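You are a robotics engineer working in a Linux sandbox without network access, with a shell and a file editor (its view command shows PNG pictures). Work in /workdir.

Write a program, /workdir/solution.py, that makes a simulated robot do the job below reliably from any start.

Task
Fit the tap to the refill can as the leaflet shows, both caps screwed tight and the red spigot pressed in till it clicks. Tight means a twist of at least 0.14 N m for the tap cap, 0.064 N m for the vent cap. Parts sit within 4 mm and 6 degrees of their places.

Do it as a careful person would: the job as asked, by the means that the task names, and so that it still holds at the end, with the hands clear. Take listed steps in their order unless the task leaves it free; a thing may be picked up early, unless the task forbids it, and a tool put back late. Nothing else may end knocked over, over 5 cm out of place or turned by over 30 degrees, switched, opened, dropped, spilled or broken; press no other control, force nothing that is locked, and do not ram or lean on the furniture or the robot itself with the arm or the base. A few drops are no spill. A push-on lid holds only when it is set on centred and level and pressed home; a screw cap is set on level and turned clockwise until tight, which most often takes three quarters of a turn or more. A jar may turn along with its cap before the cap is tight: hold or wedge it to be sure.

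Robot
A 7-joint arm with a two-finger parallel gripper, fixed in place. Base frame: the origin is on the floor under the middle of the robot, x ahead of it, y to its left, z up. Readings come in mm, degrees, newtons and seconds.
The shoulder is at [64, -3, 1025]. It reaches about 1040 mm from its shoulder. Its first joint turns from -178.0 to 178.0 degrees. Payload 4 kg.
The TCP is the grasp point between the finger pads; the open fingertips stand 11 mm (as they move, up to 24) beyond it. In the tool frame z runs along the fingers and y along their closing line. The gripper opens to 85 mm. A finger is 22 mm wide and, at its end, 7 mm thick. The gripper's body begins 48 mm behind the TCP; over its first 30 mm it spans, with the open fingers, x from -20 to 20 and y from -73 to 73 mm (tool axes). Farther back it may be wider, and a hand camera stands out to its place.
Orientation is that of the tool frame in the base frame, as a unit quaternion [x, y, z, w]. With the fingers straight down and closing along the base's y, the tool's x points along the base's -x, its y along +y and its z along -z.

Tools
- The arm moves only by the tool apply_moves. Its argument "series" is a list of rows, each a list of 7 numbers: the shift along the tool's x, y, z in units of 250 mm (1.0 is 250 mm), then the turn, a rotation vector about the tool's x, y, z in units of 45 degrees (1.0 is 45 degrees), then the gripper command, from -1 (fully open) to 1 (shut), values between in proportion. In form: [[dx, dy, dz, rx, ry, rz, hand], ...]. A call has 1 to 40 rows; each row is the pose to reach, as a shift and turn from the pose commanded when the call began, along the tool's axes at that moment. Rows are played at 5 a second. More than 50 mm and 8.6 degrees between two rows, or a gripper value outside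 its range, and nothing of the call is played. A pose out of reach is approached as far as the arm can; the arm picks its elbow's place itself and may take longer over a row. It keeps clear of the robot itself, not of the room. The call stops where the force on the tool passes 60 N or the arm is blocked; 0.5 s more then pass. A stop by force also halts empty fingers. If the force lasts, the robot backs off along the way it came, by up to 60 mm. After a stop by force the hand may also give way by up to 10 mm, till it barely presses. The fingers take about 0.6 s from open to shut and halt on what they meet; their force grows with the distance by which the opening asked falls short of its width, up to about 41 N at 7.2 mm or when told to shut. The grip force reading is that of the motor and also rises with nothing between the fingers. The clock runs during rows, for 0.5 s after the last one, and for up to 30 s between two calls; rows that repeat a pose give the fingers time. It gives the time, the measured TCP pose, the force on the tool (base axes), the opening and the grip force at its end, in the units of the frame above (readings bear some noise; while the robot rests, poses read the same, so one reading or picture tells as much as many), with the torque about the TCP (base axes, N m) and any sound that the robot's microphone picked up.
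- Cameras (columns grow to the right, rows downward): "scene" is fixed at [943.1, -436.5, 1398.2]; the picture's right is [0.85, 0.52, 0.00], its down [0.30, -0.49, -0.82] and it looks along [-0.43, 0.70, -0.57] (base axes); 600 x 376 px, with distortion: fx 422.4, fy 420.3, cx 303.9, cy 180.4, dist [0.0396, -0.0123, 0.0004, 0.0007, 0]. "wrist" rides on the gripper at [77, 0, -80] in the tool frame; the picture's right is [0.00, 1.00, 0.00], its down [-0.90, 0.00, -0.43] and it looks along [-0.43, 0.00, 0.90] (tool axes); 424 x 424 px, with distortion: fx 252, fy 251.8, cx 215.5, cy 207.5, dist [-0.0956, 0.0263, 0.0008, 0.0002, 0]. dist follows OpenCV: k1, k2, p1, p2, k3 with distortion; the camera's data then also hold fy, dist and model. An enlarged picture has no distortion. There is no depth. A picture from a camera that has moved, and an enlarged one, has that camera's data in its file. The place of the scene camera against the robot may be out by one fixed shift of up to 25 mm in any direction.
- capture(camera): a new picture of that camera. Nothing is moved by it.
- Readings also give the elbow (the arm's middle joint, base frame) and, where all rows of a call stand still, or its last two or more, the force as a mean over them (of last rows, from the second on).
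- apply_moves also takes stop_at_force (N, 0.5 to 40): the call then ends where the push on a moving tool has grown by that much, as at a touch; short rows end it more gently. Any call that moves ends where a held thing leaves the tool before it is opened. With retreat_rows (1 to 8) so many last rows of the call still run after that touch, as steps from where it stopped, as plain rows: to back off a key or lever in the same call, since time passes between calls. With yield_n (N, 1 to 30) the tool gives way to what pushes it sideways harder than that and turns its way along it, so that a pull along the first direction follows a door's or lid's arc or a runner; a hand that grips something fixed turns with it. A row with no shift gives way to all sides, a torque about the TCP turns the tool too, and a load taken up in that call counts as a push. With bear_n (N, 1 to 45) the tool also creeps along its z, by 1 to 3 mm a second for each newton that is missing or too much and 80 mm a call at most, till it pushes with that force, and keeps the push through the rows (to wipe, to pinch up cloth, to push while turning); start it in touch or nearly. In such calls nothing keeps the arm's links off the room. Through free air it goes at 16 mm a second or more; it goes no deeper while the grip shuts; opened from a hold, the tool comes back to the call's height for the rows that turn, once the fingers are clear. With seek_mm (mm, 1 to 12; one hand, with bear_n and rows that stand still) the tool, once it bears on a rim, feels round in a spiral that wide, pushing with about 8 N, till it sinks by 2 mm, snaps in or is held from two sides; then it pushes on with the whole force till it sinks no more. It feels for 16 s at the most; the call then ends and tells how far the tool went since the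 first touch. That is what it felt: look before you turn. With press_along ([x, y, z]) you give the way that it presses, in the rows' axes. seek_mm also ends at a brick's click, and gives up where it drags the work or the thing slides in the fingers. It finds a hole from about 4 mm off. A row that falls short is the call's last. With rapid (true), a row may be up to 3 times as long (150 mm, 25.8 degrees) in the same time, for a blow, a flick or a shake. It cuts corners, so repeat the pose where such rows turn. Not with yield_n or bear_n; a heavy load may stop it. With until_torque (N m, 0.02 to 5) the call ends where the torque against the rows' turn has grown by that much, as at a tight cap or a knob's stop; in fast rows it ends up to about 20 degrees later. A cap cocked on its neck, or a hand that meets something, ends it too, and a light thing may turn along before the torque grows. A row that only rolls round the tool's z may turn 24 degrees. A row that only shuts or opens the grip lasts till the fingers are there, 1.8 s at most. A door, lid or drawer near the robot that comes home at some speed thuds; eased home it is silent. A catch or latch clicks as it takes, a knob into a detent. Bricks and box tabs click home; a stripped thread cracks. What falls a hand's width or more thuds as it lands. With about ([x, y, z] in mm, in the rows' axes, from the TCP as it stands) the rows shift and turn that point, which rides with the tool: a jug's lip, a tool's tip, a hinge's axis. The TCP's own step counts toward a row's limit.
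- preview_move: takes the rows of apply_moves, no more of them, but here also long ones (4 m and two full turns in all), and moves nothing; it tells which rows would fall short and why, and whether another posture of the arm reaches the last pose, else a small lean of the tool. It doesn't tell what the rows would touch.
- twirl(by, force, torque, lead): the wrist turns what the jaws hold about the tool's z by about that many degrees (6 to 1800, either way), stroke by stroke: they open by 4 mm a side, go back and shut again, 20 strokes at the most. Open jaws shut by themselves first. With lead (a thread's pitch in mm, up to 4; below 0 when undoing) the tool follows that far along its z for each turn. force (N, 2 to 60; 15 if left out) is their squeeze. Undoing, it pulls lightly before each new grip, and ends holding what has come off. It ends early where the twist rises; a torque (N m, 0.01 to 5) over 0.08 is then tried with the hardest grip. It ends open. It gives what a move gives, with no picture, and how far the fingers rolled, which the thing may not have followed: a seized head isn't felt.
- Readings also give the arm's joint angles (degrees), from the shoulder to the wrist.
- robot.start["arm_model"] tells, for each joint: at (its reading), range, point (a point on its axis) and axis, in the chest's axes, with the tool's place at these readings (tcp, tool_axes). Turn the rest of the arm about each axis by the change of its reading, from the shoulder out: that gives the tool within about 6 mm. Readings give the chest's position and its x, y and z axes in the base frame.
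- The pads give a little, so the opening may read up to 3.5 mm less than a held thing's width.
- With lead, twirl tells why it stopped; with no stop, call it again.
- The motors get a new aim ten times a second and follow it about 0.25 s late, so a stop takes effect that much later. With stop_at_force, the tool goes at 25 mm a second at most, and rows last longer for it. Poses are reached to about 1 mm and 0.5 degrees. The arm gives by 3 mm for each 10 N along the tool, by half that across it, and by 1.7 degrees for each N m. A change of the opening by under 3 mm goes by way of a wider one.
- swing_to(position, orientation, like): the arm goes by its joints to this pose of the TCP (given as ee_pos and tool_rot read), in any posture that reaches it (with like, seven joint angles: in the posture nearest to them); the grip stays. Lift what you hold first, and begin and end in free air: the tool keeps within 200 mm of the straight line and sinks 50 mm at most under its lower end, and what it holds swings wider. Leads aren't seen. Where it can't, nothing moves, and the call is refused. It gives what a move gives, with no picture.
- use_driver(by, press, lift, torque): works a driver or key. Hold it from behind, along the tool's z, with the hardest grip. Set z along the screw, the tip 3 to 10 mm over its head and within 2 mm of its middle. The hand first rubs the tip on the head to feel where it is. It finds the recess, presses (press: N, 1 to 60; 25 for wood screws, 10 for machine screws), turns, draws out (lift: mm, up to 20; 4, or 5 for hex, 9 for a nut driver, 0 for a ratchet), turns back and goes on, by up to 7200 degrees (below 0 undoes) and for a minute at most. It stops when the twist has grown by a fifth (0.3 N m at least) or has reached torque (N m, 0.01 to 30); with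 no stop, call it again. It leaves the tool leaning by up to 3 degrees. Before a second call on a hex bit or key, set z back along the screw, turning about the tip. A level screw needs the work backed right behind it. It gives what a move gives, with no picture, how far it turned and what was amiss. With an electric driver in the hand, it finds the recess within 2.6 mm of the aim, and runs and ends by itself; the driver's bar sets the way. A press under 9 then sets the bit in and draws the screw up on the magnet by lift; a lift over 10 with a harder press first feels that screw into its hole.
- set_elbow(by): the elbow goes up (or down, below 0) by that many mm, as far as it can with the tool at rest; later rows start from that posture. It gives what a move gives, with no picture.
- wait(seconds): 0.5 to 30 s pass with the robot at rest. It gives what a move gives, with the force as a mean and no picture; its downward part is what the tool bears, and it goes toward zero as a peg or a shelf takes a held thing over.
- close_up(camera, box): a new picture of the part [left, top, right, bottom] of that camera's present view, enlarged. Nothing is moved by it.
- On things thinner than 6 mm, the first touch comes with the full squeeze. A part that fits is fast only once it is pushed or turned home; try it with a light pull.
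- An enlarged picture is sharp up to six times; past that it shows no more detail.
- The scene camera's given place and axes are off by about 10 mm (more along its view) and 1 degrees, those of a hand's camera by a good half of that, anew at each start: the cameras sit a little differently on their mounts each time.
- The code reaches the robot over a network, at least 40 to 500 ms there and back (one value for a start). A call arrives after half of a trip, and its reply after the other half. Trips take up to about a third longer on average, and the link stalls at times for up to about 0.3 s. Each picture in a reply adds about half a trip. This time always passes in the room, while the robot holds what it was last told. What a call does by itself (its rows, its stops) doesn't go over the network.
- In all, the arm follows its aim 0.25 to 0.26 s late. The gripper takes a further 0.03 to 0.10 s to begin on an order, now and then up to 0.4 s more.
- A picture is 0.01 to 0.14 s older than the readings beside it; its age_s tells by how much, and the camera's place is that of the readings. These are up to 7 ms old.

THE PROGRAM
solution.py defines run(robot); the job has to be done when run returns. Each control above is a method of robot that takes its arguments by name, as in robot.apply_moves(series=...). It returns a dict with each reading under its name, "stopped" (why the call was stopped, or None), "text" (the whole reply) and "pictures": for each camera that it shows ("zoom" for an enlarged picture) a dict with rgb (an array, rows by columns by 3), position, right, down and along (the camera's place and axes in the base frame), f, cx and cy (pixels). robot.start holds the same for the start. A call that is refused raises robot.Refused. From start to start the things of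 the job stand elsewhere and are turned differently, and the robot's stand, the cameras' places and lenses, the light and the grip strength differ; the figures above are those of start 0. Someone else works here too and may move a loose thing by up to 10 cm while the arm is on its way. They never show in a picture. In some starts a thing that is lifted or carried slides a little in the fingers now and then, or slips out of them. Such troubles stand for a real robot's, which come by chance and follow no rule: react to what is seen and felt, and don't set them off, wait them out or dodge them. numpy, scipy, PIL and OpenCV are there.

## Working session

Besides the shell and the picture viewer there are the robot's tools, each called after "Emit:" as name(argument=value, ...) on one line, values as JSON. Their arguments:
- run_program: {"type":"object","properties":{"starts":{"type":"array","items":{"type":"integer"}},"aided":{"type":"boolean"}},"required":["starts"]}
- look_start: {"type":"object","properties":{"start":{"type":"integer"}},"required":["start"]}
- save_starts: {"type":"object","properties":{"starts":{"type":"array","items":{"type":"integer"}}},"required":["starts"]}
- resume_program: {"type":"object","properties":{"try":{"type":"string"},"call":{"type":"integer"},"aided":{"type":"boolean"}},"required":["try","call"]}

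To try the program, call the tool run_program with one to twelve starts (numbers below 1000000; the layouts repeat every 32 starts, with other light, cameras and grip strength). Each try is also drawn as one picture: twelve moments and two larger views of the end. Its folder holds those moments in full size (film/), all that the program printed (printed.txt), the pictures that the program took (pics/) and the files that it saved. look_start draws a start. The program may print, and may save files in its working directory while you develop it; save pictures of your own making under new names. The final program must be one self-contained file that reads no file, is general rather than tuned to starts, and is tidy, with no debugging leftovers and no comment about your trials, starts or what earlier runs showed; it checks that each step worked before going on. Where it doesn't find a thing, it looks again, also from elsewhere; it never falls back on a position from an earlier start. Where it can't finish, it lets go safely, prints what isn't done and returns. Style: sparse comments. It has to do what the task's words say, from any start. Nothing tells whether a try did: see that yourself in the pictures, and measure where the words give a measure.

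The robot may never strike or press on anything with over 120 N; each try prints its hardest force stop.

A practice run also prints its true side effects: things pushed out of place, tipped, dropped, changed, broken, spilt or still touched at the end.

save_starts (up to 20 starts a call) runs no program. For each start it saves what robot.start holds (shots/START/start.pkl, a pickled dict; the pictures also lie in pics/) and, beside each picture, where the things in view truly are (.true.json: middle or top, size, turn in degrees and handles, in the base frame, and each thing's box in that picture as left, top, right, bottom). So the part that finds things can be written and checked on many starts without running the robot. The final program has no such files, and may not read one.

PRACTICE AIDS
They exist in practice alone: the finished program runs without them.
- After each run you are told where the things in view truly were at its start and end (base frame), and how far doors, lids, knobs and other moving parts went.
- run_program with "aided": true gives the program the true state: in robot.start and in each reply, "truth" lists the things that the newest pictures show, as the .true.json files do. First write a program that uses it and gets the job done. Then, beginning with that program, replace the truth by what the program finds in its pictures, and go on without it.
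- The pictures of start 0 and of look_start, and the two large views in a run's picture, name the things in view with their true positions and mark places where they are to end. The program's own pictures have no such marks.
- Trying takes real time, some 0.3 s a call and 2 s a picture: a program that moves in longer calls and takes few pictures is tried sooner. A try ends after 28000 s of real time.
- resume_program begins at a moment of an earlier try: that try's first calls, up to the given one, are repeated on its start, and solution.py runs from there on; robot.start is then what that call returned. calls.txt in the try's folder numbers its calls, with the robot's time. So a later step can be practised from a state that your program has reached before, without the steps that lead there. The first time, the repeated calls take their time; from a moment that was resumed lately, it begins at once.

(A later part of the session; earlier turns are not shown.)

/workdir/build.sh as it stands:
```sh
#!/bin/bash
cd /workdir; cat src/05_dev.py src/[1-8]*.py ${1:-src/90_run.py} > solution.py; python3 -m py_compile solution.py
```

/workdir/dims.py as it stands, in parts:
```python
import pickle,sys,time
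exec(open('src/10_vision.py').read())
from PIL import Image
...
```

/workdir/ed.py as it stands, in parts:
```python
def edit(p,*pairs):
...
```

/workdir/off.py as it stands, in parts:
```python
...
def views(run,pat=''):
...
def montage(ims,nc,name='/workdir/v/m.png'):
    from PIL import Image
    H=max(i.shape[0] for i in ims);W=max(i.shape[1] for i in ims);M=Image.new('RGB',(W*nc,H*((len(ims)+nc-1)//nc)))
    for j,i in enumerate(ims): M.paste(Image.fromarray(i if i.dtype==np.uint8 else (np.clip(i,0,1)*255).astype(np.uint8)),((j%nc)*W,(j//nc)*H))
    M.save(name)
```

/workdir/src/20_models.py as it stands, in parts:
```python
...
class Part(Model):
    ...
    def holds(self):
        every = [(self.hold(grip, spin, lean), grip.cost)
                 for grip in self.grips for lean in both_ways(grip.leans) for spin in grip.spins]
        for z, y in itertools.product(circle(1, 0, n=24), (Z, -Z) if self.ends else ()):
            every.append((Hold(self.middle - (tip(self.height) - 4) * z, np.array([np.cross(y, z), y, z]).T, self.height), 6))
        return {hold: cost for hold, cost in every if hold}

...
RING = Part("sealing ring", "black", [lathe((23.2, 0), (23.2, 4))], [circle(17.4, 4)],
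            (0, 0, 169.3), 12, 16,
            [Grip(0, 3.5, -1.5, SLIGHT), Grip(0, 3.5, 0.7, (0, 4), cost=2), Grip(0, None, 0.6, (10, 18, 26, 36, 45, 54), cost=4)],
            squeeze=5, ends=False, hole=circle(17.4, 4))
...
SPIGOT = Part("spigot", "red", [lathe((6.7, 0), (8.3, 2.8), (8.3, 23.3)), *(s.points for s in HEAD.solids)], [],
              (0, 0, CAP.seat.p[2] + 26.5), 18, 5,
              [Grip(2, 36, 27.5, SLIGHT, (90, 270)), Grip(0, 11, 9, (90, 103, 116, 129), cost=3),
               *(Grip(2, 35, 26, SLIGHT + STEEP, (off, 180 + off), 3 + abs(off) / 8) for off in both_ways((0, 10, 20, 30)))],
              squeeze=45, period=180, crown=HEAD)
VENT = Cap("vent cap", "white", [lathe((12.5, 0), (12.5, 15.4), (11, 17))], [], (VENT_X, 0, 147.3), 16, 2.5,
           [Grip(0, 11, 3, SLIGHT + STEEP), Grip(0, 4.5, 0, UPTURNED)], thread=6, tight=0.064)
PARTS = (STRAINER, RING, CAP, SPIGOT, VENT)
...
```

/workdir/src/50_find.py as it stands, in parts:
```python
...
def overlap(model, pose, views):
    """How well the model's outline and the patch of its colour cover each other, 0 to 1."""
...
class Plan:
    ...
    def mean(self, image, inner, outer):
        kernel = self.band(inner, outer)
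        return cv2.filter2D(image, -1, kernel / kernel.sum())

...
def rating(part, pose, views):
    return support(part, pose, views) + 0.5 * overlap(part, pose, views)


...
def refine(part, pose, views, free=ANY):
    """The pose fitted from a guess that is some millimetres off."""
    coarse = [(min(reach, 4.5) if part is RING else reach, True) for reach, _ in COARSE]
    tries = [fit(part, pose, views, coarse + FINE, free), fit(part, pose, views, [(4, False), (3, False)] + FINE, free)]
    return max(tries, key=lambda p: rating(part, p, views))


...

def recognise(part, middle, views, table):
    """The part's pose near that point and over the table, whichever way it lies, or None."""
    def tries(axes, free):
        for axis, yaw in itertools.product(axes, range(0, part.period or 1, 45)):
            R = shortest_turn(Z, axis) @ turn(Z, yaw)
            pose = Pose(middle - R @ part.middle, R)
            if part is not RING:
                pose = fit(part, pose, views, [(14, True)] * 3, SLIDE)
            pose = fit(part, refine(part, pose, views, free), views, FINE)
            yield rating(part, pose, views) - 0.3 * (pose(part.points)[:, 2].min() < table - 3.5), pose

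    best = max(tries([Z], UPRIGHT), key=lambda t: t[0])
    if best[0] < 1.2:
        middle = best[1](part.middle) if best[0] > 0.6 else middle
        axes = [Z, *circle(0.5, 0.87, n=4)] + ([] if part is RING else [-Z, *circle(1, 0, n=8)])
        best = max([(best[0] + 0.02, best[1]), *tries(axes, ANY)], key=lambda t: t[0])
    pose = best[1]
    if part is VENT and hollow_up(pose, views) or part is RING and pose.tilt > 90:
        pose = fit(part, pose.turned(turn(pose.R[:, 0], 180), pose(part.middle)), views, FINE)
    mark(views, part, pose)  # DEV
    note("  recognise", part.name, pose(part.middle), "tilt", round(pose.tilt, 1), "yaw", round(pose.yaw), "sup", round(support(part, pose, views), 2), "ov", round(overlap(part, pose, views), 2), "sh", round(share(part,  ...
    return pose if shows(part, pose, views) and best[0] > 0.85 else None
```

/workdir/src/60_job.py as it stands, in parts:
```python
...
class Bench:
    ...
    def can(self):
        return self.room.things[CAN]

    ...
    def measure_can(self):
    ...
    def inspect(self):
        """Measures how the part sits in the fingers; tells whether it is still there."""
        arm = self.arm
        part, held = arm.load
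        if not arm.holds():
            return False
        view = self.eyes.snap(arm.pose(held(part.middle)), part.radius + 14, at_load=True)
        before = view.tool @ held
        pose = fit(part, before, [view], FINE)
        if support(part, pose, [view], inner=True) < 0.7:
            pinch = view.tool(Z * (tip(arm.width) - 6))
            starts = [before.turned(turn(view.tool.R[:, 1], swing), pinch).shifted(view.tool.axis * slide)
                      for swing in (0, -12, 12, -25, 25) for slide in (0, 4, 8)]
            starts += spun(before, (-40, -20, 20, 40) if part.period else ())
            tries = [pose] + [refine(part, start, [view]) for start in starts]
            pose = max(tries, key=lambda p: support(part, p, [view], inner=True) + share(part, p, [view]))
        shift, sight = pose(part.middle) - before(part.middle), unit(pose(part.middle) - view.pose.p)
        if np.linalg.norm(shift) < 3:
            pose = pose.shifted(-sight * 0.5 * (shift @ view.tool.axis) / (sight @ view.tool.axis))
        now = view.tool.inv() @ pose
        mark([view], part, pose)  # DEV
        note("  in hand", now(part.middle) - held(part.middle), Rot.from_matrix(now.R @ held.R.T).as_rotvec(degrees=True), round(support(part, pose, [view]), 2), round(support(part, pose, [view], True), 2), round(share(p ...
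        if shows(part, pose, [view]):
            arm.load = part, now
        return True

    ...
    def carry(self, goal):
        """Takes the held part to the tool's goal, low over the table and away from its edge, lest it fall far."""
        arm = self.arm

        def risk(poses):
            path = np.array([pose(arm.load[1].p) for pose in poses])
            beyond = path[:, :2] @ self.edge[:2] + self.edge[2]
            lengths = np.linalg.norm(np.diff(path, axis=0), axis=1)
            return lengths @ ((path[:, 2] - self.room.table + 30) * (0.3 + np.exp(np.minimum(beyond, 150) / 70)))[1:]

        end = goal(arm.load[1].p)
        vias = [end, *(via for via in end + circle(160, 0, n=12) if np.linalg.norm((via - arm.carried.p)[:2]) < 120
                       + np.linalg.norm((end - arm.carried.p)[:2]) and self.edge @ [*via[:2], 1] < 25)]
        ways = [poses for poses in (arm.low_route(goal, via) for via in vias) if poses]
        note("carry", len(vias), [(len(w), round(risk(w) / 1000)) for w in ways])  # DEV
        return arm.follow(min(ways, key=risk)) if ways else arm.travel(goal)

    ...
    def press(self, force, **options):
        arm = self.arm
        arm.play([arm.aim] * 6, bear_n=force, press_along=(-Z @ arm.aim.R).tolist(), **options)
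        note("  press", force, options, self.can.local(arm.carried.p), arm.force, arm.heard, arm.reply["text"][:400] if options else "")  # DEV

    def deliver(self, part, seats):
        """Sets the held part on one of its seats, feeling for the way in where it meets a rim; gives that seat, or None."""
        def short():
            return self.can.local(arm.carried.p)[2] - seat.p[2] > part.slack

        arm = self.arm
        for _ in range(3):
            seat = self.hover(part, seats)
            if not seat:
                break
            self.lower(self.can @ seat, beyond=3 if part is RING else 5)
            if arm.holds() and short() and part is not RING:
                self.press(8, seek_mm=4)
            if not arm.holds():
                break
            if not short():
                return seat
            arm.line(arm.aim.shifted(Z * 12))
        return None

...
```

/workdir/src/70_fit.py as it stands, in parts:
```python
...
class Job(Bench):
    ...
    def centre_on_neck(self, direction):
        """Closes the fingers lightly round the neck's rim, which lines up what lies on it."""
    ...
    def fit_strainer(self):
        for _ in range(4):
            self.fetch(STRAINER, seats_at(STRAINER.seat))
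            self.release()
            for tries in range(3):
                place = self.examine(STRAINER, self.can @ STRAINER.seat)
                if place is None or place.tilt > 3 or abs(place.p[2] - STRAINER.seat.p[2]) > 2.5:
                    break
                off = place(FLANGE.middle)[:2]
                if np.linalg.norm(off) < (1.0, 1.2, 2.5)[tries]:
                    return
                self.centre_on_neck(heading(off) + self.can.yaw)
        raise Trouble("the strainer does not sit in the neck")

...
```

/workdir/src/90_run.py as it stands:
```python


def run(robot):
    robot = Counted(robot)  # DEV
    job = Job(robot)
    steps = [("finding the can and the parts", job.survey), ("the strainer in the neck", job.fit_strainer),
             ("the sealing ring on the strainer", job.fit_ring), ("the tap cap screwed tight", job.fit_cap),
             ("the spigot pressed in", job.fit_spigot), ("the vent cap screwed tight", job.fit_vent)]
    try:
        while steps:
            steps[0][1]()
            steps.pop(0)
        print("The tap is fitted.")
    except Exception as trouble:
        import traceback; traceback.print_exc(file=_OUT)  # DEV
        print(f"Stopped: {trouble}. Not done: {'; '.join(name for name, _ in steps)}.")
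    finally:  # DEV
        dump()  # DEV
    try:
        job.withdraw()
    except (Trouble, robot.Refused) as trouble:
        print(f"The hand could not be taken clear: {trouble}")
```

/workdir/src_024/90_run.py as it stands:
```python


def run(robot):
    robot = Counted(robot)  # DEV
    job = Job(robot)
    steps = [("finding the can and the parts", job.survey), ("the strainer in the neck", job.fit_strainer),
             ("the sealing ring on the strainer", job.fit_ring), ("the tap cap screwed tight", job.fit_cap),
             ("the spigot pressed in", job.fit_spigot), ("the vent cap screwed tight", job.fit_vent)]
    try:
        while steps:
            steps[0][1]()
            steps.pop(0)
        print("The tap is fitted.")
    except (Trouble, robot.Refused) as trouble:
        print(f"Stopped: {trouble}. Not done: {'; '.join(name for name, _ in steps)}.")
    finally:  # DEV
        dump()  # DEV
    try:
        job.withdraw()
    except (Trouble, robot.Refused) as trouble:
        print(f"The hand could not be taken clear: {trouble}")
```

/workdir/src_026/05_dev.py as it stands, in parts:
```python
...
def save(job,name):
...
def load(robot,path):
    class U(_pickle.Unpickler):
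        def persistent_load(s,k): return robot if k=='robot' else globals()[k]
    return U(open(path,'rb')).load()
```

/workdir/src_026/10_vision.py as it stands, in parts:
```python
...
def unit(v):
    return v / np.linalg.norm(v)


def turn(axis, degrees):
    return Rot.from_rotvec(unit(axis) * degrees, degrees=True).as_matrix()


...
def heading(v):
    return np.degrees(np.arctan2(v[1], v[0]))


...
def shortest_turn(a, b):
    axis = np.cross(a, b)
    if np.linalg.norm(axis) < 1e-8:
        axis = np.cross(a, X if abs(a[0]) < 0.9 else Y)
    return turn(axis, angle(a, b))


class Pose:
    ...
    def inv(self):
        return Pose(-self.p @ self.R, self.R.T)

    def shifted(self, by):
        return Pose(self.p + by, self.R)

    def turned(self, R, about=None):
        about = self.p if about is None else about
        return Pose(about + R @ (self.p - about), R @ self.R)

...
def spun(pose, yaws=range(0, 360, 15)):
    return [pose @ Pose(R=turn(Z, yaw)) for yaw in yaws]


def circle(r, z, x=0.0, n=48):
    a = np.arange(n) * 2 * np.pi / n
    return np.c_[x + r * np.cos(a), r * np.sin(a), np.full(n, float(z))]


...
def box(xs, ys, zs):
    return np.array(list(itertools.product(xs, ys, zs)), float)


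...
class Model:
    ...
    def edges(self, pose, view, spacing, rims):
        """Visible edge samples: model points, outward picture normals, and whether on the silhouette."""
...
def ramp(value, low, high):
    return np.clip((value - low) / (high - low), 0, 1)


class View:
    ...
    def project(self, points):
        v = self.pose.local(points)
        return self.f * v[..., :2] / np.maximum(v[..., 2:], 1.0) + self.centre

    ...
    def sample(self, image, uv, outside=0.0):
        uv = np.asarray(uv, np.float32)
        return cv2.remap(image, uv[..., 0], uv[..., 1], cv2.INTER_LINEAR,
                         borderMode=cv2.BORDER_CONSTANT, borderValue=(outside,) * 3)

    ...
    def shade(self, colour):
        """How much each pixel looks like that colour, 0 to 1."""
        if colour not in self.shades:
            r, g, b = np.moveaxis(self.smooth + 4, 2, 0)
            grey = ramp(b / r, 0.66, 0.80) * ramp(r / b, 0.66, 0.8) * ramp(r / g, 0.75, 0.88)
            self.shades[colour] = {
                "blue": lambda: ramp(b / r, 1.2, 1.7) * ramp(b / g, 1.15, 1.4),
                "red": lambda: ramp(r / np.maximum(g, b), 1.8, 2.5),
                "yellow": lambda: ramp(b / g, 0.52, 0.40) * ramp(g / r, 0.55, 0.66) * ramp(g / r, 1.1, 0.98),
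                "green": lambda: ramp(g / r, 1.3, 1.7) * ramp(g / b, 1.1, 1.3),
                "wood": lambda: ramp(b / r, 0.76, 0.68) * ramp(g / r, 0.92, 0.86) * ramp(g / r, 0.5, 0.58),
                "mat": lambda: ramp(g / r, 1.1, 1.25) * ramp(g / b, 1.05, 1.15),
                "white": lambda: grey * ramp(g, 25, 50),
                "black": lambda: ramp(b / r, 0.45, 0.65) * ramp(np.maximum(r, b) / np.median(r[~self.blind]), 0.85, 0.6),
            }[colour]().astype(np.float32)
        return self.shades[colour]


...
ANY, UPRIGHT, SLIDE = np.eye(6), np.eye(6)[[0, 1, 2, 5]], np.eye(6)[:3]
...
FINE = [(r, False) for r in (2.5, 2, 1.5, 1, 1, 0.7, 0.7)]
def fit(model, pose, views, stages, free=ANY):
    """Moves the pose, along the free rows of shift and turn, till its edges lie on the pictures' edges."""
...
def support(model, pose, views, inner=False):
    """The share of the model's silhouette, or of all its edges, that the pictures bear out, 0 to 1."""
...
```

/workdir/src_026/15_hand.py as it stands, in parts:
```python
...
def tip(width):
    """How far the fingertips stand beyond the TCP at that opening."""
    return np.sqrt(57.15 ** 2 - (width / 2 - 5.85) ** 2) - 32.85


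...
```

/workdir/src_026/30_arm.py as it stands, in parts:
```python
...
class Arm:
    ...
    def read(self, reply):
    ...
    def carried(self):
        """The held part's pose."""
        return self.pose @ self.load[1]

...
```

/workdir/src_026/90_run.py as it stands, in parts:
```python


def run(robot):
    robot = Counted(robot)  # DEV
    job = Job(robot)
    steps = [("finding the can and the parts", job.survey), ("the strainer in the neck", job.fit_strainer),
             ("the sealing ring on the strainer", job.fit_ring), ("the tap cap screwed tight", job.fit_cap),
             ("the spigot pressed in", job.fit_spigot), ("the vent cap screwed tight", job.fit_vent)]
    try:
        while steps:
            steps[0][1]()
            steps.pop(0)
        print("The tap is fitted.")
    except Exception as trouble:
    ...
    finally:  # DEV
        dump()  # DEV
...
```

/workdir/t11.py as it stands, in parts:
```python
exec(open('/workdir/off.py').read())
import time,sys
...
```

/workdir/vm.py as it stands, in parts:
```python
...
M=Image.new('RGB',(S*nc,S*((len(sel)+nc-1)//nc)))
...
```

View /workdir/v/m.png

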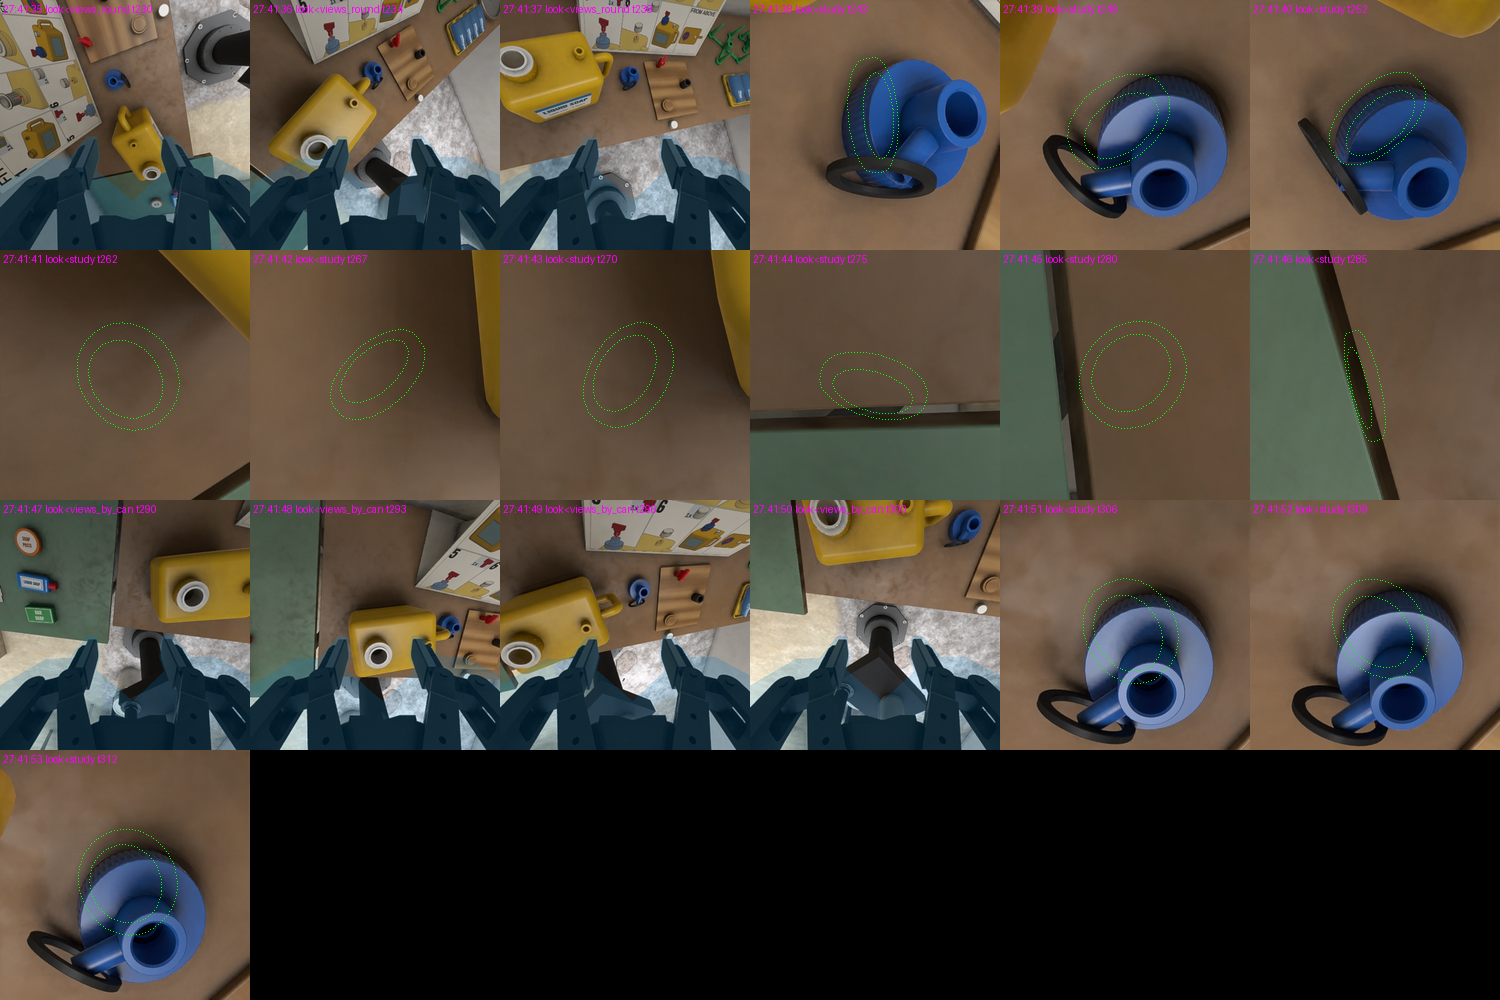

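```bash
cd /workdir && python3 vm.py 27:38 'inspect|pick' 5 300 800 845; cp v/m.png v/a.png; python3 vm.py 27:33 'inspect' 5 300 140 222; python3 -c "
from PIL import Image
a=Image.open('v/a.png');b=Image.open('v/m.png');M=Image.new('RGB',(1500,a.height+b.height));M.paste(a,(0,0));M.paste(b,(0,a.height));M.save('v/m.png')"; awk -F'[][]' '$2>=140 && $2<=226' runs/027_start33/notes.txt | grep -E "in hand|pick|target|recog" | sed 's/  */ /g' | cut -c1-120
```

```text
[147] in hand [ 0.25 -0.6 0.78] [2.13 0.91 1.31] 0.9 0.91 0.96 45.1
[159] in hand [-1.43 0.48 2.77] [ 0.48 1.06 -0.44] 0.93 0.9 0.74 45.1
[159] target [-0.56 1.69 0. ] -1.36 0.57 0.73
[164] in hand [-0.1 0.01 0.03] [0.14 0.11 0.33] 0.93 0.92 0.74 45.1
[164] target [ 0.68 -0.4 0. ] 1.09 0.6 0.73
[198] recognise strainer [447.36 422.31 892.13] tilt 0.4 yaw 2 sup 0.89 ov 0.64 sh 0.64
[198] pick strainer lean 0 w 47 tool lean 0 roll 119
[215] in hand [0.53 0.14 0.55] [ 0.54 0.94 -1.24] 0.97 0.91 0.84 46.2
[217] in hand [-0.17 -0.03 0.28] [ 0.14 -0.13 -2.58] 0.97 0.91 0.86 46.2
[217] target [-0.24 -1.96 0. ] 0.55 0.99 0.95
```

View /workdir/v/m.png

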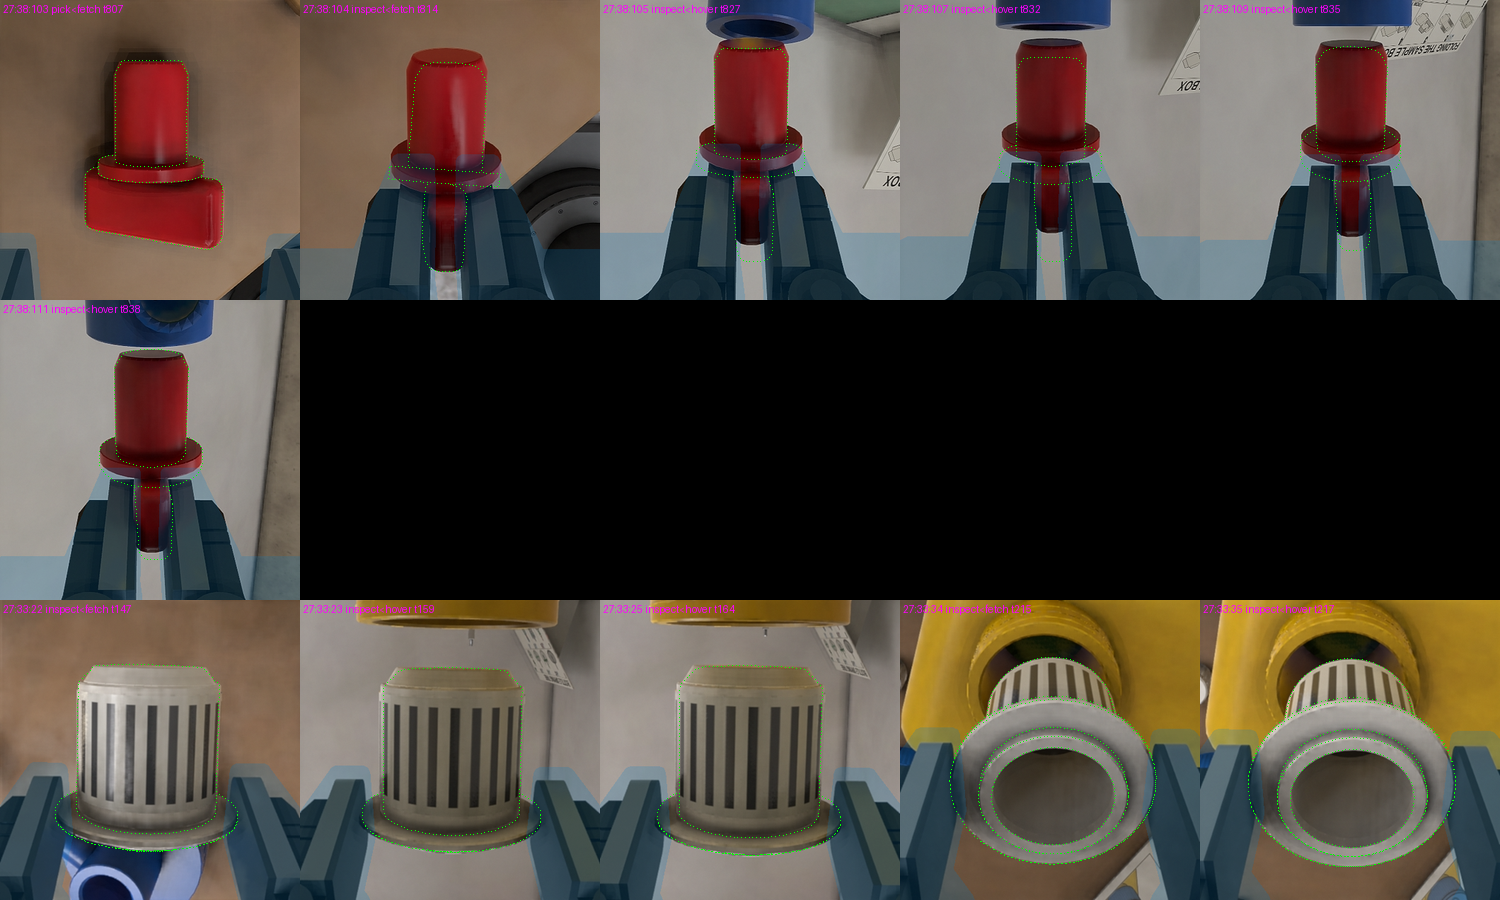

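```bash
cd /workdir && grep -h -B1 "play<press<deliver" runs/027_*/trace.txt | sed 's/q \[.*\] stopped in//; s/  */ /g' | cut -c1-260 | grep -v "^--" | awk '{ if ($0 ~ /press/) print; else print substr($0,1,90)}' | head -24
```

```text
167.3 play<line<lower p [433.7, 436.0, 944.7] yaw -43.7 lean 73.5 F [-0.1, -0.7, 0.3] T [-
171.1 play<press<deliver p [434.7, 436.1, 924.5] yaw -43.1 lean 74.3 F [1.28, -0.64, 3.0] T [0.01, 0.0, 0.03] w 41.8 0.1 row 6: the held thing left the tool; the commanded pose is {'the tool went since the first touch': [0.4, 0.1, -14.3]}
220.7 play<line<lower p [446.9, 421.9, 957.0] yaw -18.4 lean 1.1 F [0.3, -0.6, -0.3] T [0.
226.1 play<press<deliver p [444.9, 415.5, 929.1] yaw -19.6 lean 1.0 F [-0.57, -1.96, 3.28] T [0.03, 0.02, 0.01] w 43.1 3.1 row 6: it sank and bears again, or is held from two sides; {'the tool went since the first touch': [-2.1, -5.0, -25.7]}
486.0 play<line<lower p [450.8, 422.8, 936.8] yaw 138.5 lean 0.4 F [0.4, -0.4, -0.4] T [0.
492.7 play<press<deliver p [448.8, 420.3, 926.3] yaw 138.1 lean 0.6 F [-0.97, -0.06, 6.3] T [-0.01, -0.02, -0.03] w 55.1 12.0 row 6: it sank and bears again, or is held from two sides; {'the tool went since the first touch': [-1.5, -2.7, -7.3]}
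769.4 play<line<lower p [446.7, 404.5, 987.5] yaw -100.2 lean 54.1 F [-1.0, 0.1, 0.2] T [0
772.8 play<press<deliver p [444.9, 405.1, 965.4] yaw -100.5 lean 55.0 F [-1.68, 0.09, 3.02] T [0.04, 0.02, 0.01] w 36.9 21.0 row 6: it sank and bears again, or is held from two sides; {'the tool went since the first touch': [-1.8, 0.6, -21.9], 'heard': 'snap'}
906.9 play<line<lower p [484.6, 508.1, 918.1] yaw -22.0 lean 72.5 F [-0.1, 0.1, 1.2] T [-0
911.9 play<press<deliver p [484.0, 505.8, 908.7] yaw -19.9 lean 73.2 F [-0.9, -0.29, 6.38] T [-0.13, 0.03, 0.01] w 24.7 20.1 row 6: it sank and bears again, or is held from two sides; {'the tool went since the first touch': [-0.7, -2.2, -9.2]}
481.4 play<line<lower p [426.5, 495.6, 939.3] yaw 147.0 lean 7.5 F [0.3, 0.2, -0.1] T [0.0
489.5 play<press<deliver p [428.3, 493.3, 928.9] yaw 148.0 lean 6.2 F [-0.31, -0.2, 6.84] T [0.16, 0.18, 0.02] w 54.4 23.1 row 6: it sank and bears again, or is held from two sides; {'the tool went since the first touch': [1.7, -2.2, -10.3]}
841.6 play<line<lower p [435.3, 471.4, 984.6] yaw 101.2 lean 86.0 F [-0.3, -0.4, 0.0] T [0
845.2 play<press<deliver p [435.2, 469.9, 969.7] yaw 91.8 lean 86.6 F [-1.04, -1.28, 3.92] T [-0.07, 0.0, 0.02] w 7.7 30.0 row 6: it sank and bears again, or is held from two sides; {'the tool went since the first touch': [-0.3, -0.9, -14.4]}
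318.6 play<line<lower p [387.3, 426.5, 937.2] yaw -114.3 lean 0.3 F [0.6, -0.9, -0.3] T [0
326.3 play<press<deliver p [384.1, 423.9, 927.3] yaw -114.4 lean 0.3 F [-0.16, -0.29, 6.66] T [0.04, -0.01, -0.03] w 56.3 25.9 row 6: it sank and bears again, or is held from two sides; {'the tool went since the first touch': [-3.1, -2.6, -9.8]}
532.2 play<line<lower p [386.6, 423.3, 992.8] yaw -86.4 lean 1.2 F [-0.2, -0.5, 0.9] T [-0
536.7 play<press<deliver p [384.4, 424.7, 970.3] yaw -86.2 lean 0.5 F [-1.24, -0.05, 4.27] T [0.04, -0.05, 0.02] w 7.9 32.8 row 6: it sank and bears again, or is held from two sides; {'the tool went since the first touch': [-2.1, 1.3, -22.6], 'heard': 'snap'}
```

```bash
cd /workdir && python3 - <<'E'
from ed import edit
edit('10_vision.py',
('''                "black": lambda: ramp(b / r, 0.45, 0.65) * ramp(np.maximum(r, b) / np.median(r[~self.blind]), 0.85, 0.6),''',
'''                "black": lambda: (ramp(b / r, 0.45, 0.65) * (1 - self.shade("blue"))
                                  * ramp(np.maximum(r, b) / np.median(r[~self.blind]), 0.85, 0.6)),'''))
edit('50_find.py',
(('''def recognise(part, middle, views, table):''','''    pose = best[1]
    if part is VENT'''),'''def ring_guesses(middle, views):
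    """The poses near that point, at any slant, in which the ring would lie on black in all pictures."""
    steps, rim = np.arange(-62, 63, 2.0), 11
    cells = (middle + box(steps, steps, steps)).reshape(len(steps), -1, 3)
    black = np.min([v.sample(v.shade("black"), v.project(cells), 0.4) for v in views], axis=0).reshape([len(steps)] * 3)
    cells, found = cells.reshape(*black.shape, 3)[rim:-rim, rim:-rim, rim:-rim].reshape(-1, 3), []

    def along(points):
        return np.mean([black[tuple(slice(rim + k, len(steps) - rim + k) for k in cell)]
                        for cell in np.round(points / 2).astype(int)], axis=0)

    for tilt in range(0, 91, 15):
        for R in (turn(Z, way) @ turn(Y, tilt) for way in range(0, 360 if tilt else 1, 15)):
            score = along(circle(20.3, 0, n=20) @ R.T) - 0.5 * along(circle(8, 0, n=4) @ R.T)
            found.append((score.max(), Pose(cells[score.argmax()] - R @ RING.middle, R)))
    return [pose for _, pose in sorted(found, key=lambda pair: -pair[0])[:5]]


def recognise(part, middle, views, table):
    """The part's pose near that point and over the table, whichever way it lies, or None."""
    def guesses(axes):
        for axis, yaw in itertools.product(axes, range(0, part.period or 1, 45)):
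            R = shortest_turn(Z, axis) @ turn(Z, yaw)
            yield fit(part, Pose(middle - R @ part.middle, R), views, [(14, True)] * (0 if part is RING else 3), SLIDE)

    def rated(guess, free):
        pose = fit(part, refine(part, guess, views, free), views, FINE)
        return rating(part, pose, views) - 0.3 * (pose(part.points)[:, 2].min() < table - 3.5), pose

    best = max((rated(guess, UPRIGHT) for guess in guesses([Z])), key=lambda t: t[0])
    if best[0] < 1.2:
        middle = best[1](part.middle) if best[0] > 0.6 and part is not RING else middle
        others = ring_guesses(middle, views) if part is RING else guesses([Z, *circle(0.5, 0.87, n=4), -Z, *circle(1, 0, n=8)])
        best = max([(best[0] + 0.02, best[1]), *(rated(guess, ANY) for guess in others)], key=lambda t: t[0])
'''))
edit('60_job.py',
(('''        if support(part, pose, [view], inner=True) < 0.7:''','''        shift, sight = pose'''),'''        pinch, centre = view.tool(Z * (tip(arm.width) - 6)), before
        for enough in (0.8, 0.85, 0.85):
            if support(part, pose, [view], inner=True) > enough:
                break
            starts = [centre.turned(turn(view.tool.R[:, 1], swing), pinch).shifted(view.tool.axis * slide)
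                      for swing in (0, -12, 12, -25, 25) for slide in (0, -5, 5, 10)]
            starts += spun(centre, (-40, -20, 20, 40) if part.period else ())
            tries = [pose] + [refine(part, start, [view]) for start in starts]
            centre = pose = max(tries, key=lambda p: support(part, p, [view], inner=True) + overlap(part, p, [view]))
            if pose is tries[0]:
                break
'''),
('''        """Takes the held part to the tool's goal, low over the table and away from its edge, lest it fall far."""
        arm = self.arm
''','''        """Takes the held part to the tool's goal; in case it falls, low and away from the table's edge and other parts."""
        arm = self.arm
        others = [self.last_seen[part][:2] for part in PARTS if part in self.room.things and part not in self.fitted]
'''),
('''            return lengths @ ((path[:, 2] - self.room.table + 30) * (0.3 + np.exp(np.minimum(beyond, 150) / 70)))[1:]

        end = goal(arm.load[1].p)
        vias = [end, *(via for via in end + circle(160, 0, n=12) if np.linalg.norm((via - arm.carried.p)[:2]) < 120
                       + np.linalg.norm((end - arm.carried.p)[:2]) and self.edge @ [*via[:2], 1] < 25)]
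''','''            over = sum(ramp(np.linalg.norm(path[:, :2] - other, axis=1), 65, 35) for other in others)
            return lengths @ ((path[:, 2] - self.room.table + 30) * (0.3 + np.exp(np.minimum(beyond, 150) / 70)) + 120 * over)[1:]

        start, end = arm.carried.p, goal(arm.load[1].p)
        aside = np.cross(Z, unit(end - start))
        vias = [*end + circle(160, 0, n=12), *((start + end) / 2 + aside * by for by in (-90, -50, 50, 90))]
        vias = [end, *(via for via in vias if self.edge @ [*via[:2], 1] < 25
                       and np.linalg.norm((via - start)[:2]) < np.linalg.norm((end - start)[:2]) + 120)]
'''),
('''                self.press(8, seek_mm=4)
            if not arm.holds():
                break
            if not short():
''','''                self.press(4, seek_mm=4)
            if not (arm.holds() and short()):
'''))
edit('70_fit.py',
('''                self.centre_on_neck(heading(off) + self.can.yaw)
''','''                if np.linalg.norm(off) > 2:
                    self.measure_can()
                else:
                    self.centre_on_neck(heading(off) + self.can.yaw)
'''))
E
cat > t16.py <<'E'
exec(open('/workdir/off.py').read())
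import time
vs=views('27:41','study');ims=[]
def draw(m,p,v):
    im=v.rgb.copy()
    for x,y in v.project(p(m.edges(p,v,7,True)[0])): cv2.circle(im,(int(x+.5),int(y+.5)),1,(0,255,0),-1)
    return cv2.resize(im,(300,300))
for t0,t1,pt in ((240,253,(515,395,753)),(303,313,(525,407,753)),(255,271,(375,632,753))):
    v=[x for x in vs if t0<=x.t<=t1];t=time.time();p=recognise(RING,np.array(pt,float),v,739.3);print(len(v),time.time()-t)
    if p: ims.append(draw(RING,p,v[0]))
class A: pass
for run,t in (('27:38',814),):
    v=[x for x in views(run,'inspect') if abs(x.t-t)<2][0];pk=[x for x in views(run,'pick') if abs(x.t-807)<2][0]
    job=load(None,'/tmp/job6.pkl');mount=v.given.inv()@v.pose;v.tool=v.given@job.eyes.given.inv();job.eyes.snap=lambda *a,**k:v;job.arm.holds=lambda:True;job.arm.width=7.7
    m=Pose(*v.marks[-1][1:]);job.arm.load=SPIGOT,v.tool.inv()@m;t=time.time();job.inspect();print(time.time()-t);ims.append(draw(SPIGOT,v.tool@job.arm.load[1],v))
montage(ims,5)
E
python3 t16.py; python3 t11.py 0 9 11
```

```text
  recognise sealing ring [502.09 374.95 764.74] tilt 84.9 yaw -121 sup 0.94 ov 0.54 sh 0.83
3 2.0167746543884277
  recognise sealing ring [501.7  374.33 763.57] tilt 84.6 yaw -123 sup 0.8 ov 0.42 sh 0.62
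3 1.726423740386963
  recognise sealing ring [327.26 600.5  735.23] tilt 86.9 yaw -95 sup 0.29 ov 0.21 sh 0.34
3 2.0849266052246094
  in hand [3.47 0.08 0.32] [ 2.21 27.68 -3.41] 1.0 0.99 0.91 7.7
2.9930264949798584
0: | n18 low 107 hi 199 top 192 e-216 4s | n28 low 271 hi 224 top 191 e-187 5s | n54 low 415 hi 234 top 198 e-193 8s | n25 low 150 hi 202 top 219 e-171 6s | n42 low 391 hi 216 top 172 e-153 5s
9: | n38 low 433 hi 280 top 193 e-113 5s | n27 low 172 hi 280 top 203 e-75 4s | n20 low 23 hi 312 top 199 e-113 5s | n31 low 261 hi 261 top 220 e-113 5s | n29 low 299 hi 190 top 172 e-134 4s
11: | n20 low 106 hi 250 top 193 e-57 2s | n31 low 313 hi 261 top 192 e-57 2s | n44 low 453 hi 239 top 197 e-57 4s | n41 low 477 hi 262 top 220 e-57 3s | n31 low 334 hi 200 top 182 e-149 3s
```

View /workdir/v/m.png

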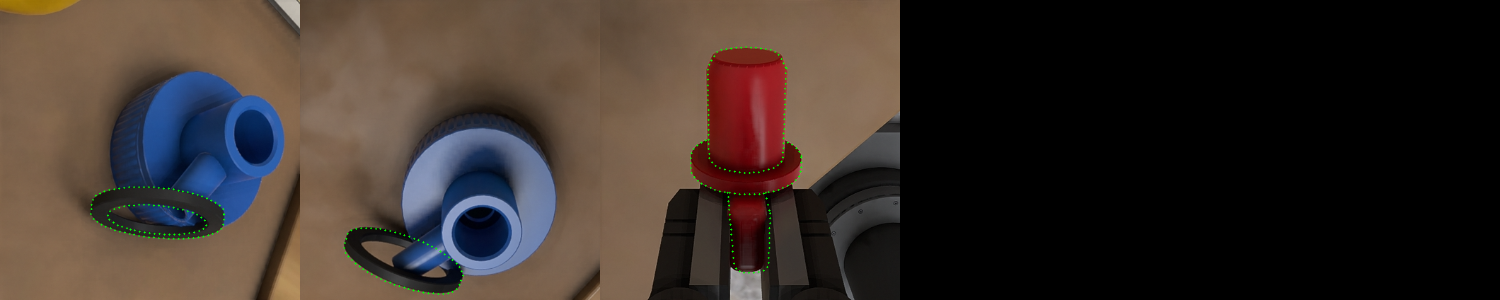

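```bash
cd /workdir; sed -i 's/^DROP,MISS,ACROSS,HIGH=.*/DROP,MISS,ACROSS,HIGH=(.4,.6,.6,.5,.4),.15,.15,230/' e17.py; cat e17.py src/90_run.py > /tmp/r17.py; ./build.sh /tmp/r17.py && echo ok
```

```text
ok
```

Emit:
run_program(starts=[32,34,43,45,46])

```text
start 32: the program ran to its end; ended at 166 s after 61 calls; force stops 0; side effects: none; picture: runs/028_start32/film.png
truly, at the start (base frame, mm): refill can middle [499.0, 398.0, 823.0], turned -178.0 degrees; strainer cup middle [645.0, 232.0, 761.0], turned 80.0 degrees; sealing ring middle [663.0, 31.0, 764.0], turned -49.0 degrees; tap cap middle [661.0, -78.0, 767.0], turned 17.0 degrees; tap spigot middle [551.0, 185.0, 761.0], turned -62.0 degrees; vent cap middle [741.0, -23.0, 758.0], turned -158.0 degrees
truly, at the end (base frame, mm): refill can middle [499.0, 398.0, 823.0], turned -178.0 degrees; strainer cup middle [669.0, 350.0, 759.0], turned 17.0 degrees; sealing ring middle [663.0, 31.0, 764.0], turned -49.0 degrees; tap cap middle [661.0, -78.0, 767.0], turned 17.0 degrees; tap spigot middle [551.0, 185.0, 761.0], turned -62.0 degrees; vent cap middle [741.0, -23.0, 758.0], turned -158.0 degrees
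Stopped: the strainer lies where the hand cannot take it. Not done: the strainer in the neck; the sealing ring on the strainer; the tap cap screwed tight; the spigot pressed in; the vent cap screwed tight.

start 34: the program ran to its end; ended at 1463 s after 714 calls; force stops 0; side effects: none; picture: runs/028_start34/film.png
truly, at the start (base frame, mm): refill can middle [489.0, 504.0, 823.0], turned 131.0 degrees; strainer cup middle [649.0, 363.0, 761.0], turned -36.0 degrees; sealing ring middle [674.0, 168.0, 764.0], turned -45.0 degrees; tap cap middle [464.0, 320.0, 765.0], turned 92.0 degrees; tap spigot middle [577.0, 286.0, 761.0], turned 148.0 degrees; vent cap middle [874.0, 81.0, 748.0], turned -12.0 degrees
truly, at the end (base frame, mm): refill can middle [495.0, 511.0, 823.0], turned 123.0 degrees; tap cap middle [534.0, 458.0, 918.0], turned 120.0 degrees; tap spigot middle [531.0, 457.0, 941.0], turned 120.0 degrees; vent cap middle [479.0, 536.0, 896.0], turned 72.0 degrees
The tap is fitted.

start 43: the program ran to its end; ended at 1081 s after 575 calls; force stops 0; side effects: none; picture: runs/028_start43/film.png
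truly, at the start (base frame, mm): refill can middle [409.0, 548.0, 823.0], turned 31.0 degrees; strainer cup middle [559.0, 404.0, 761.0], turned -31.0 degrees; sealing ring middle [603.0, 238.0, 764.0], turned -45.0 degrees; tap cap middle [830.0, 201.0, 765.0], turned 132.0 degrees; tap spigot middle [710.0, 99.0, 761.0], turned 68.0 degrees; vent cap middle [778.0, 316.0, 752.0], turned -42.0 degrees
truly, at the end (base frame, mm): refill can middle [411.0, 546.0, 823.0], turned 24.0 degrees; tap cap middle [354.0, 517.0, 918.0], turned 49.0 degrees; tap spigot middle [352.0, 520.0, 941.0], turned 50.0 degrees; vent cap middle [438.0, 558.0, 896.0], turned 155.0 degrees
The tap is fitted.

start 45: the program ran to its end; ended at 964 s after 443 calls; force stops 0; side effects: none; picture: runs/028_start45/film.png
truly, at the start (base frame, mm): refill can middle [361.0, 342.0, 823.0], turned 17.0 degrees; strainer cup middle [418.0, 190.0, 761.0], turned -153.0 degrees; sealing ring middle [518.0, 114.0, 764.0], turned -53.0 degrees; tap cap middle [649.0, 186.0, 775.0], turned -147.0 degrees; tap spigot middle [633.0, 22.0, 761.0], turned 30.0 degrees; vent cap middle [472.0, 242.0, 748.0], turned 25.0 degrees
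truly, at the end (base frame, mm): refill can middle [361.0, 344.0, 823.0], turned 17.0 degrees; tap cap middle [300.0, 321.0, 918.0], turned 17.0 degrees; tap spigot middle [299.0, 325.0, 941.0], turned 17.0 degrees; vent cap middle [390.0, 352.0, 896.0], turned -85.0 degrees
The tap is fitted.

start 46: the program ran to its end; ended at 853 s after 363 calls; force stops 0; side effects: none; picture: runs/028_start46/film.png
truly, at the start (base frame, mm): refill can middle [389.0, 461.0, 823.0], turned 2.0 degrees; strainer cup middle [458.0, 297.0, 761.0], turned -145.0 degrees; sealing ring middle [578.0, 182.0, 764.0], turned -45.0 degrees; tap cap middle [746.0, 213.0, 775.0], turned 166.0 degrees; tap spigot middle [605.0, 383.0, 761.0], turned -69.0 degrees; vent cap middle [533.0, 315.0, 748.0], turned 58.0 degrees
truly, at the end (base frame, mm): refill can middle [388.0, 462.0, 823.0], turned 1.0 degrees; tap cap middle [324.0, 457.0, 918.0], turned 13.0 degrees; tap spigot middle [323.0, 461.0, 941.0], turned 13.0 degrees; vent cap middle [418.0, 463.0, 896.0], turned -41.0 degrees
The tap is fitted.
```

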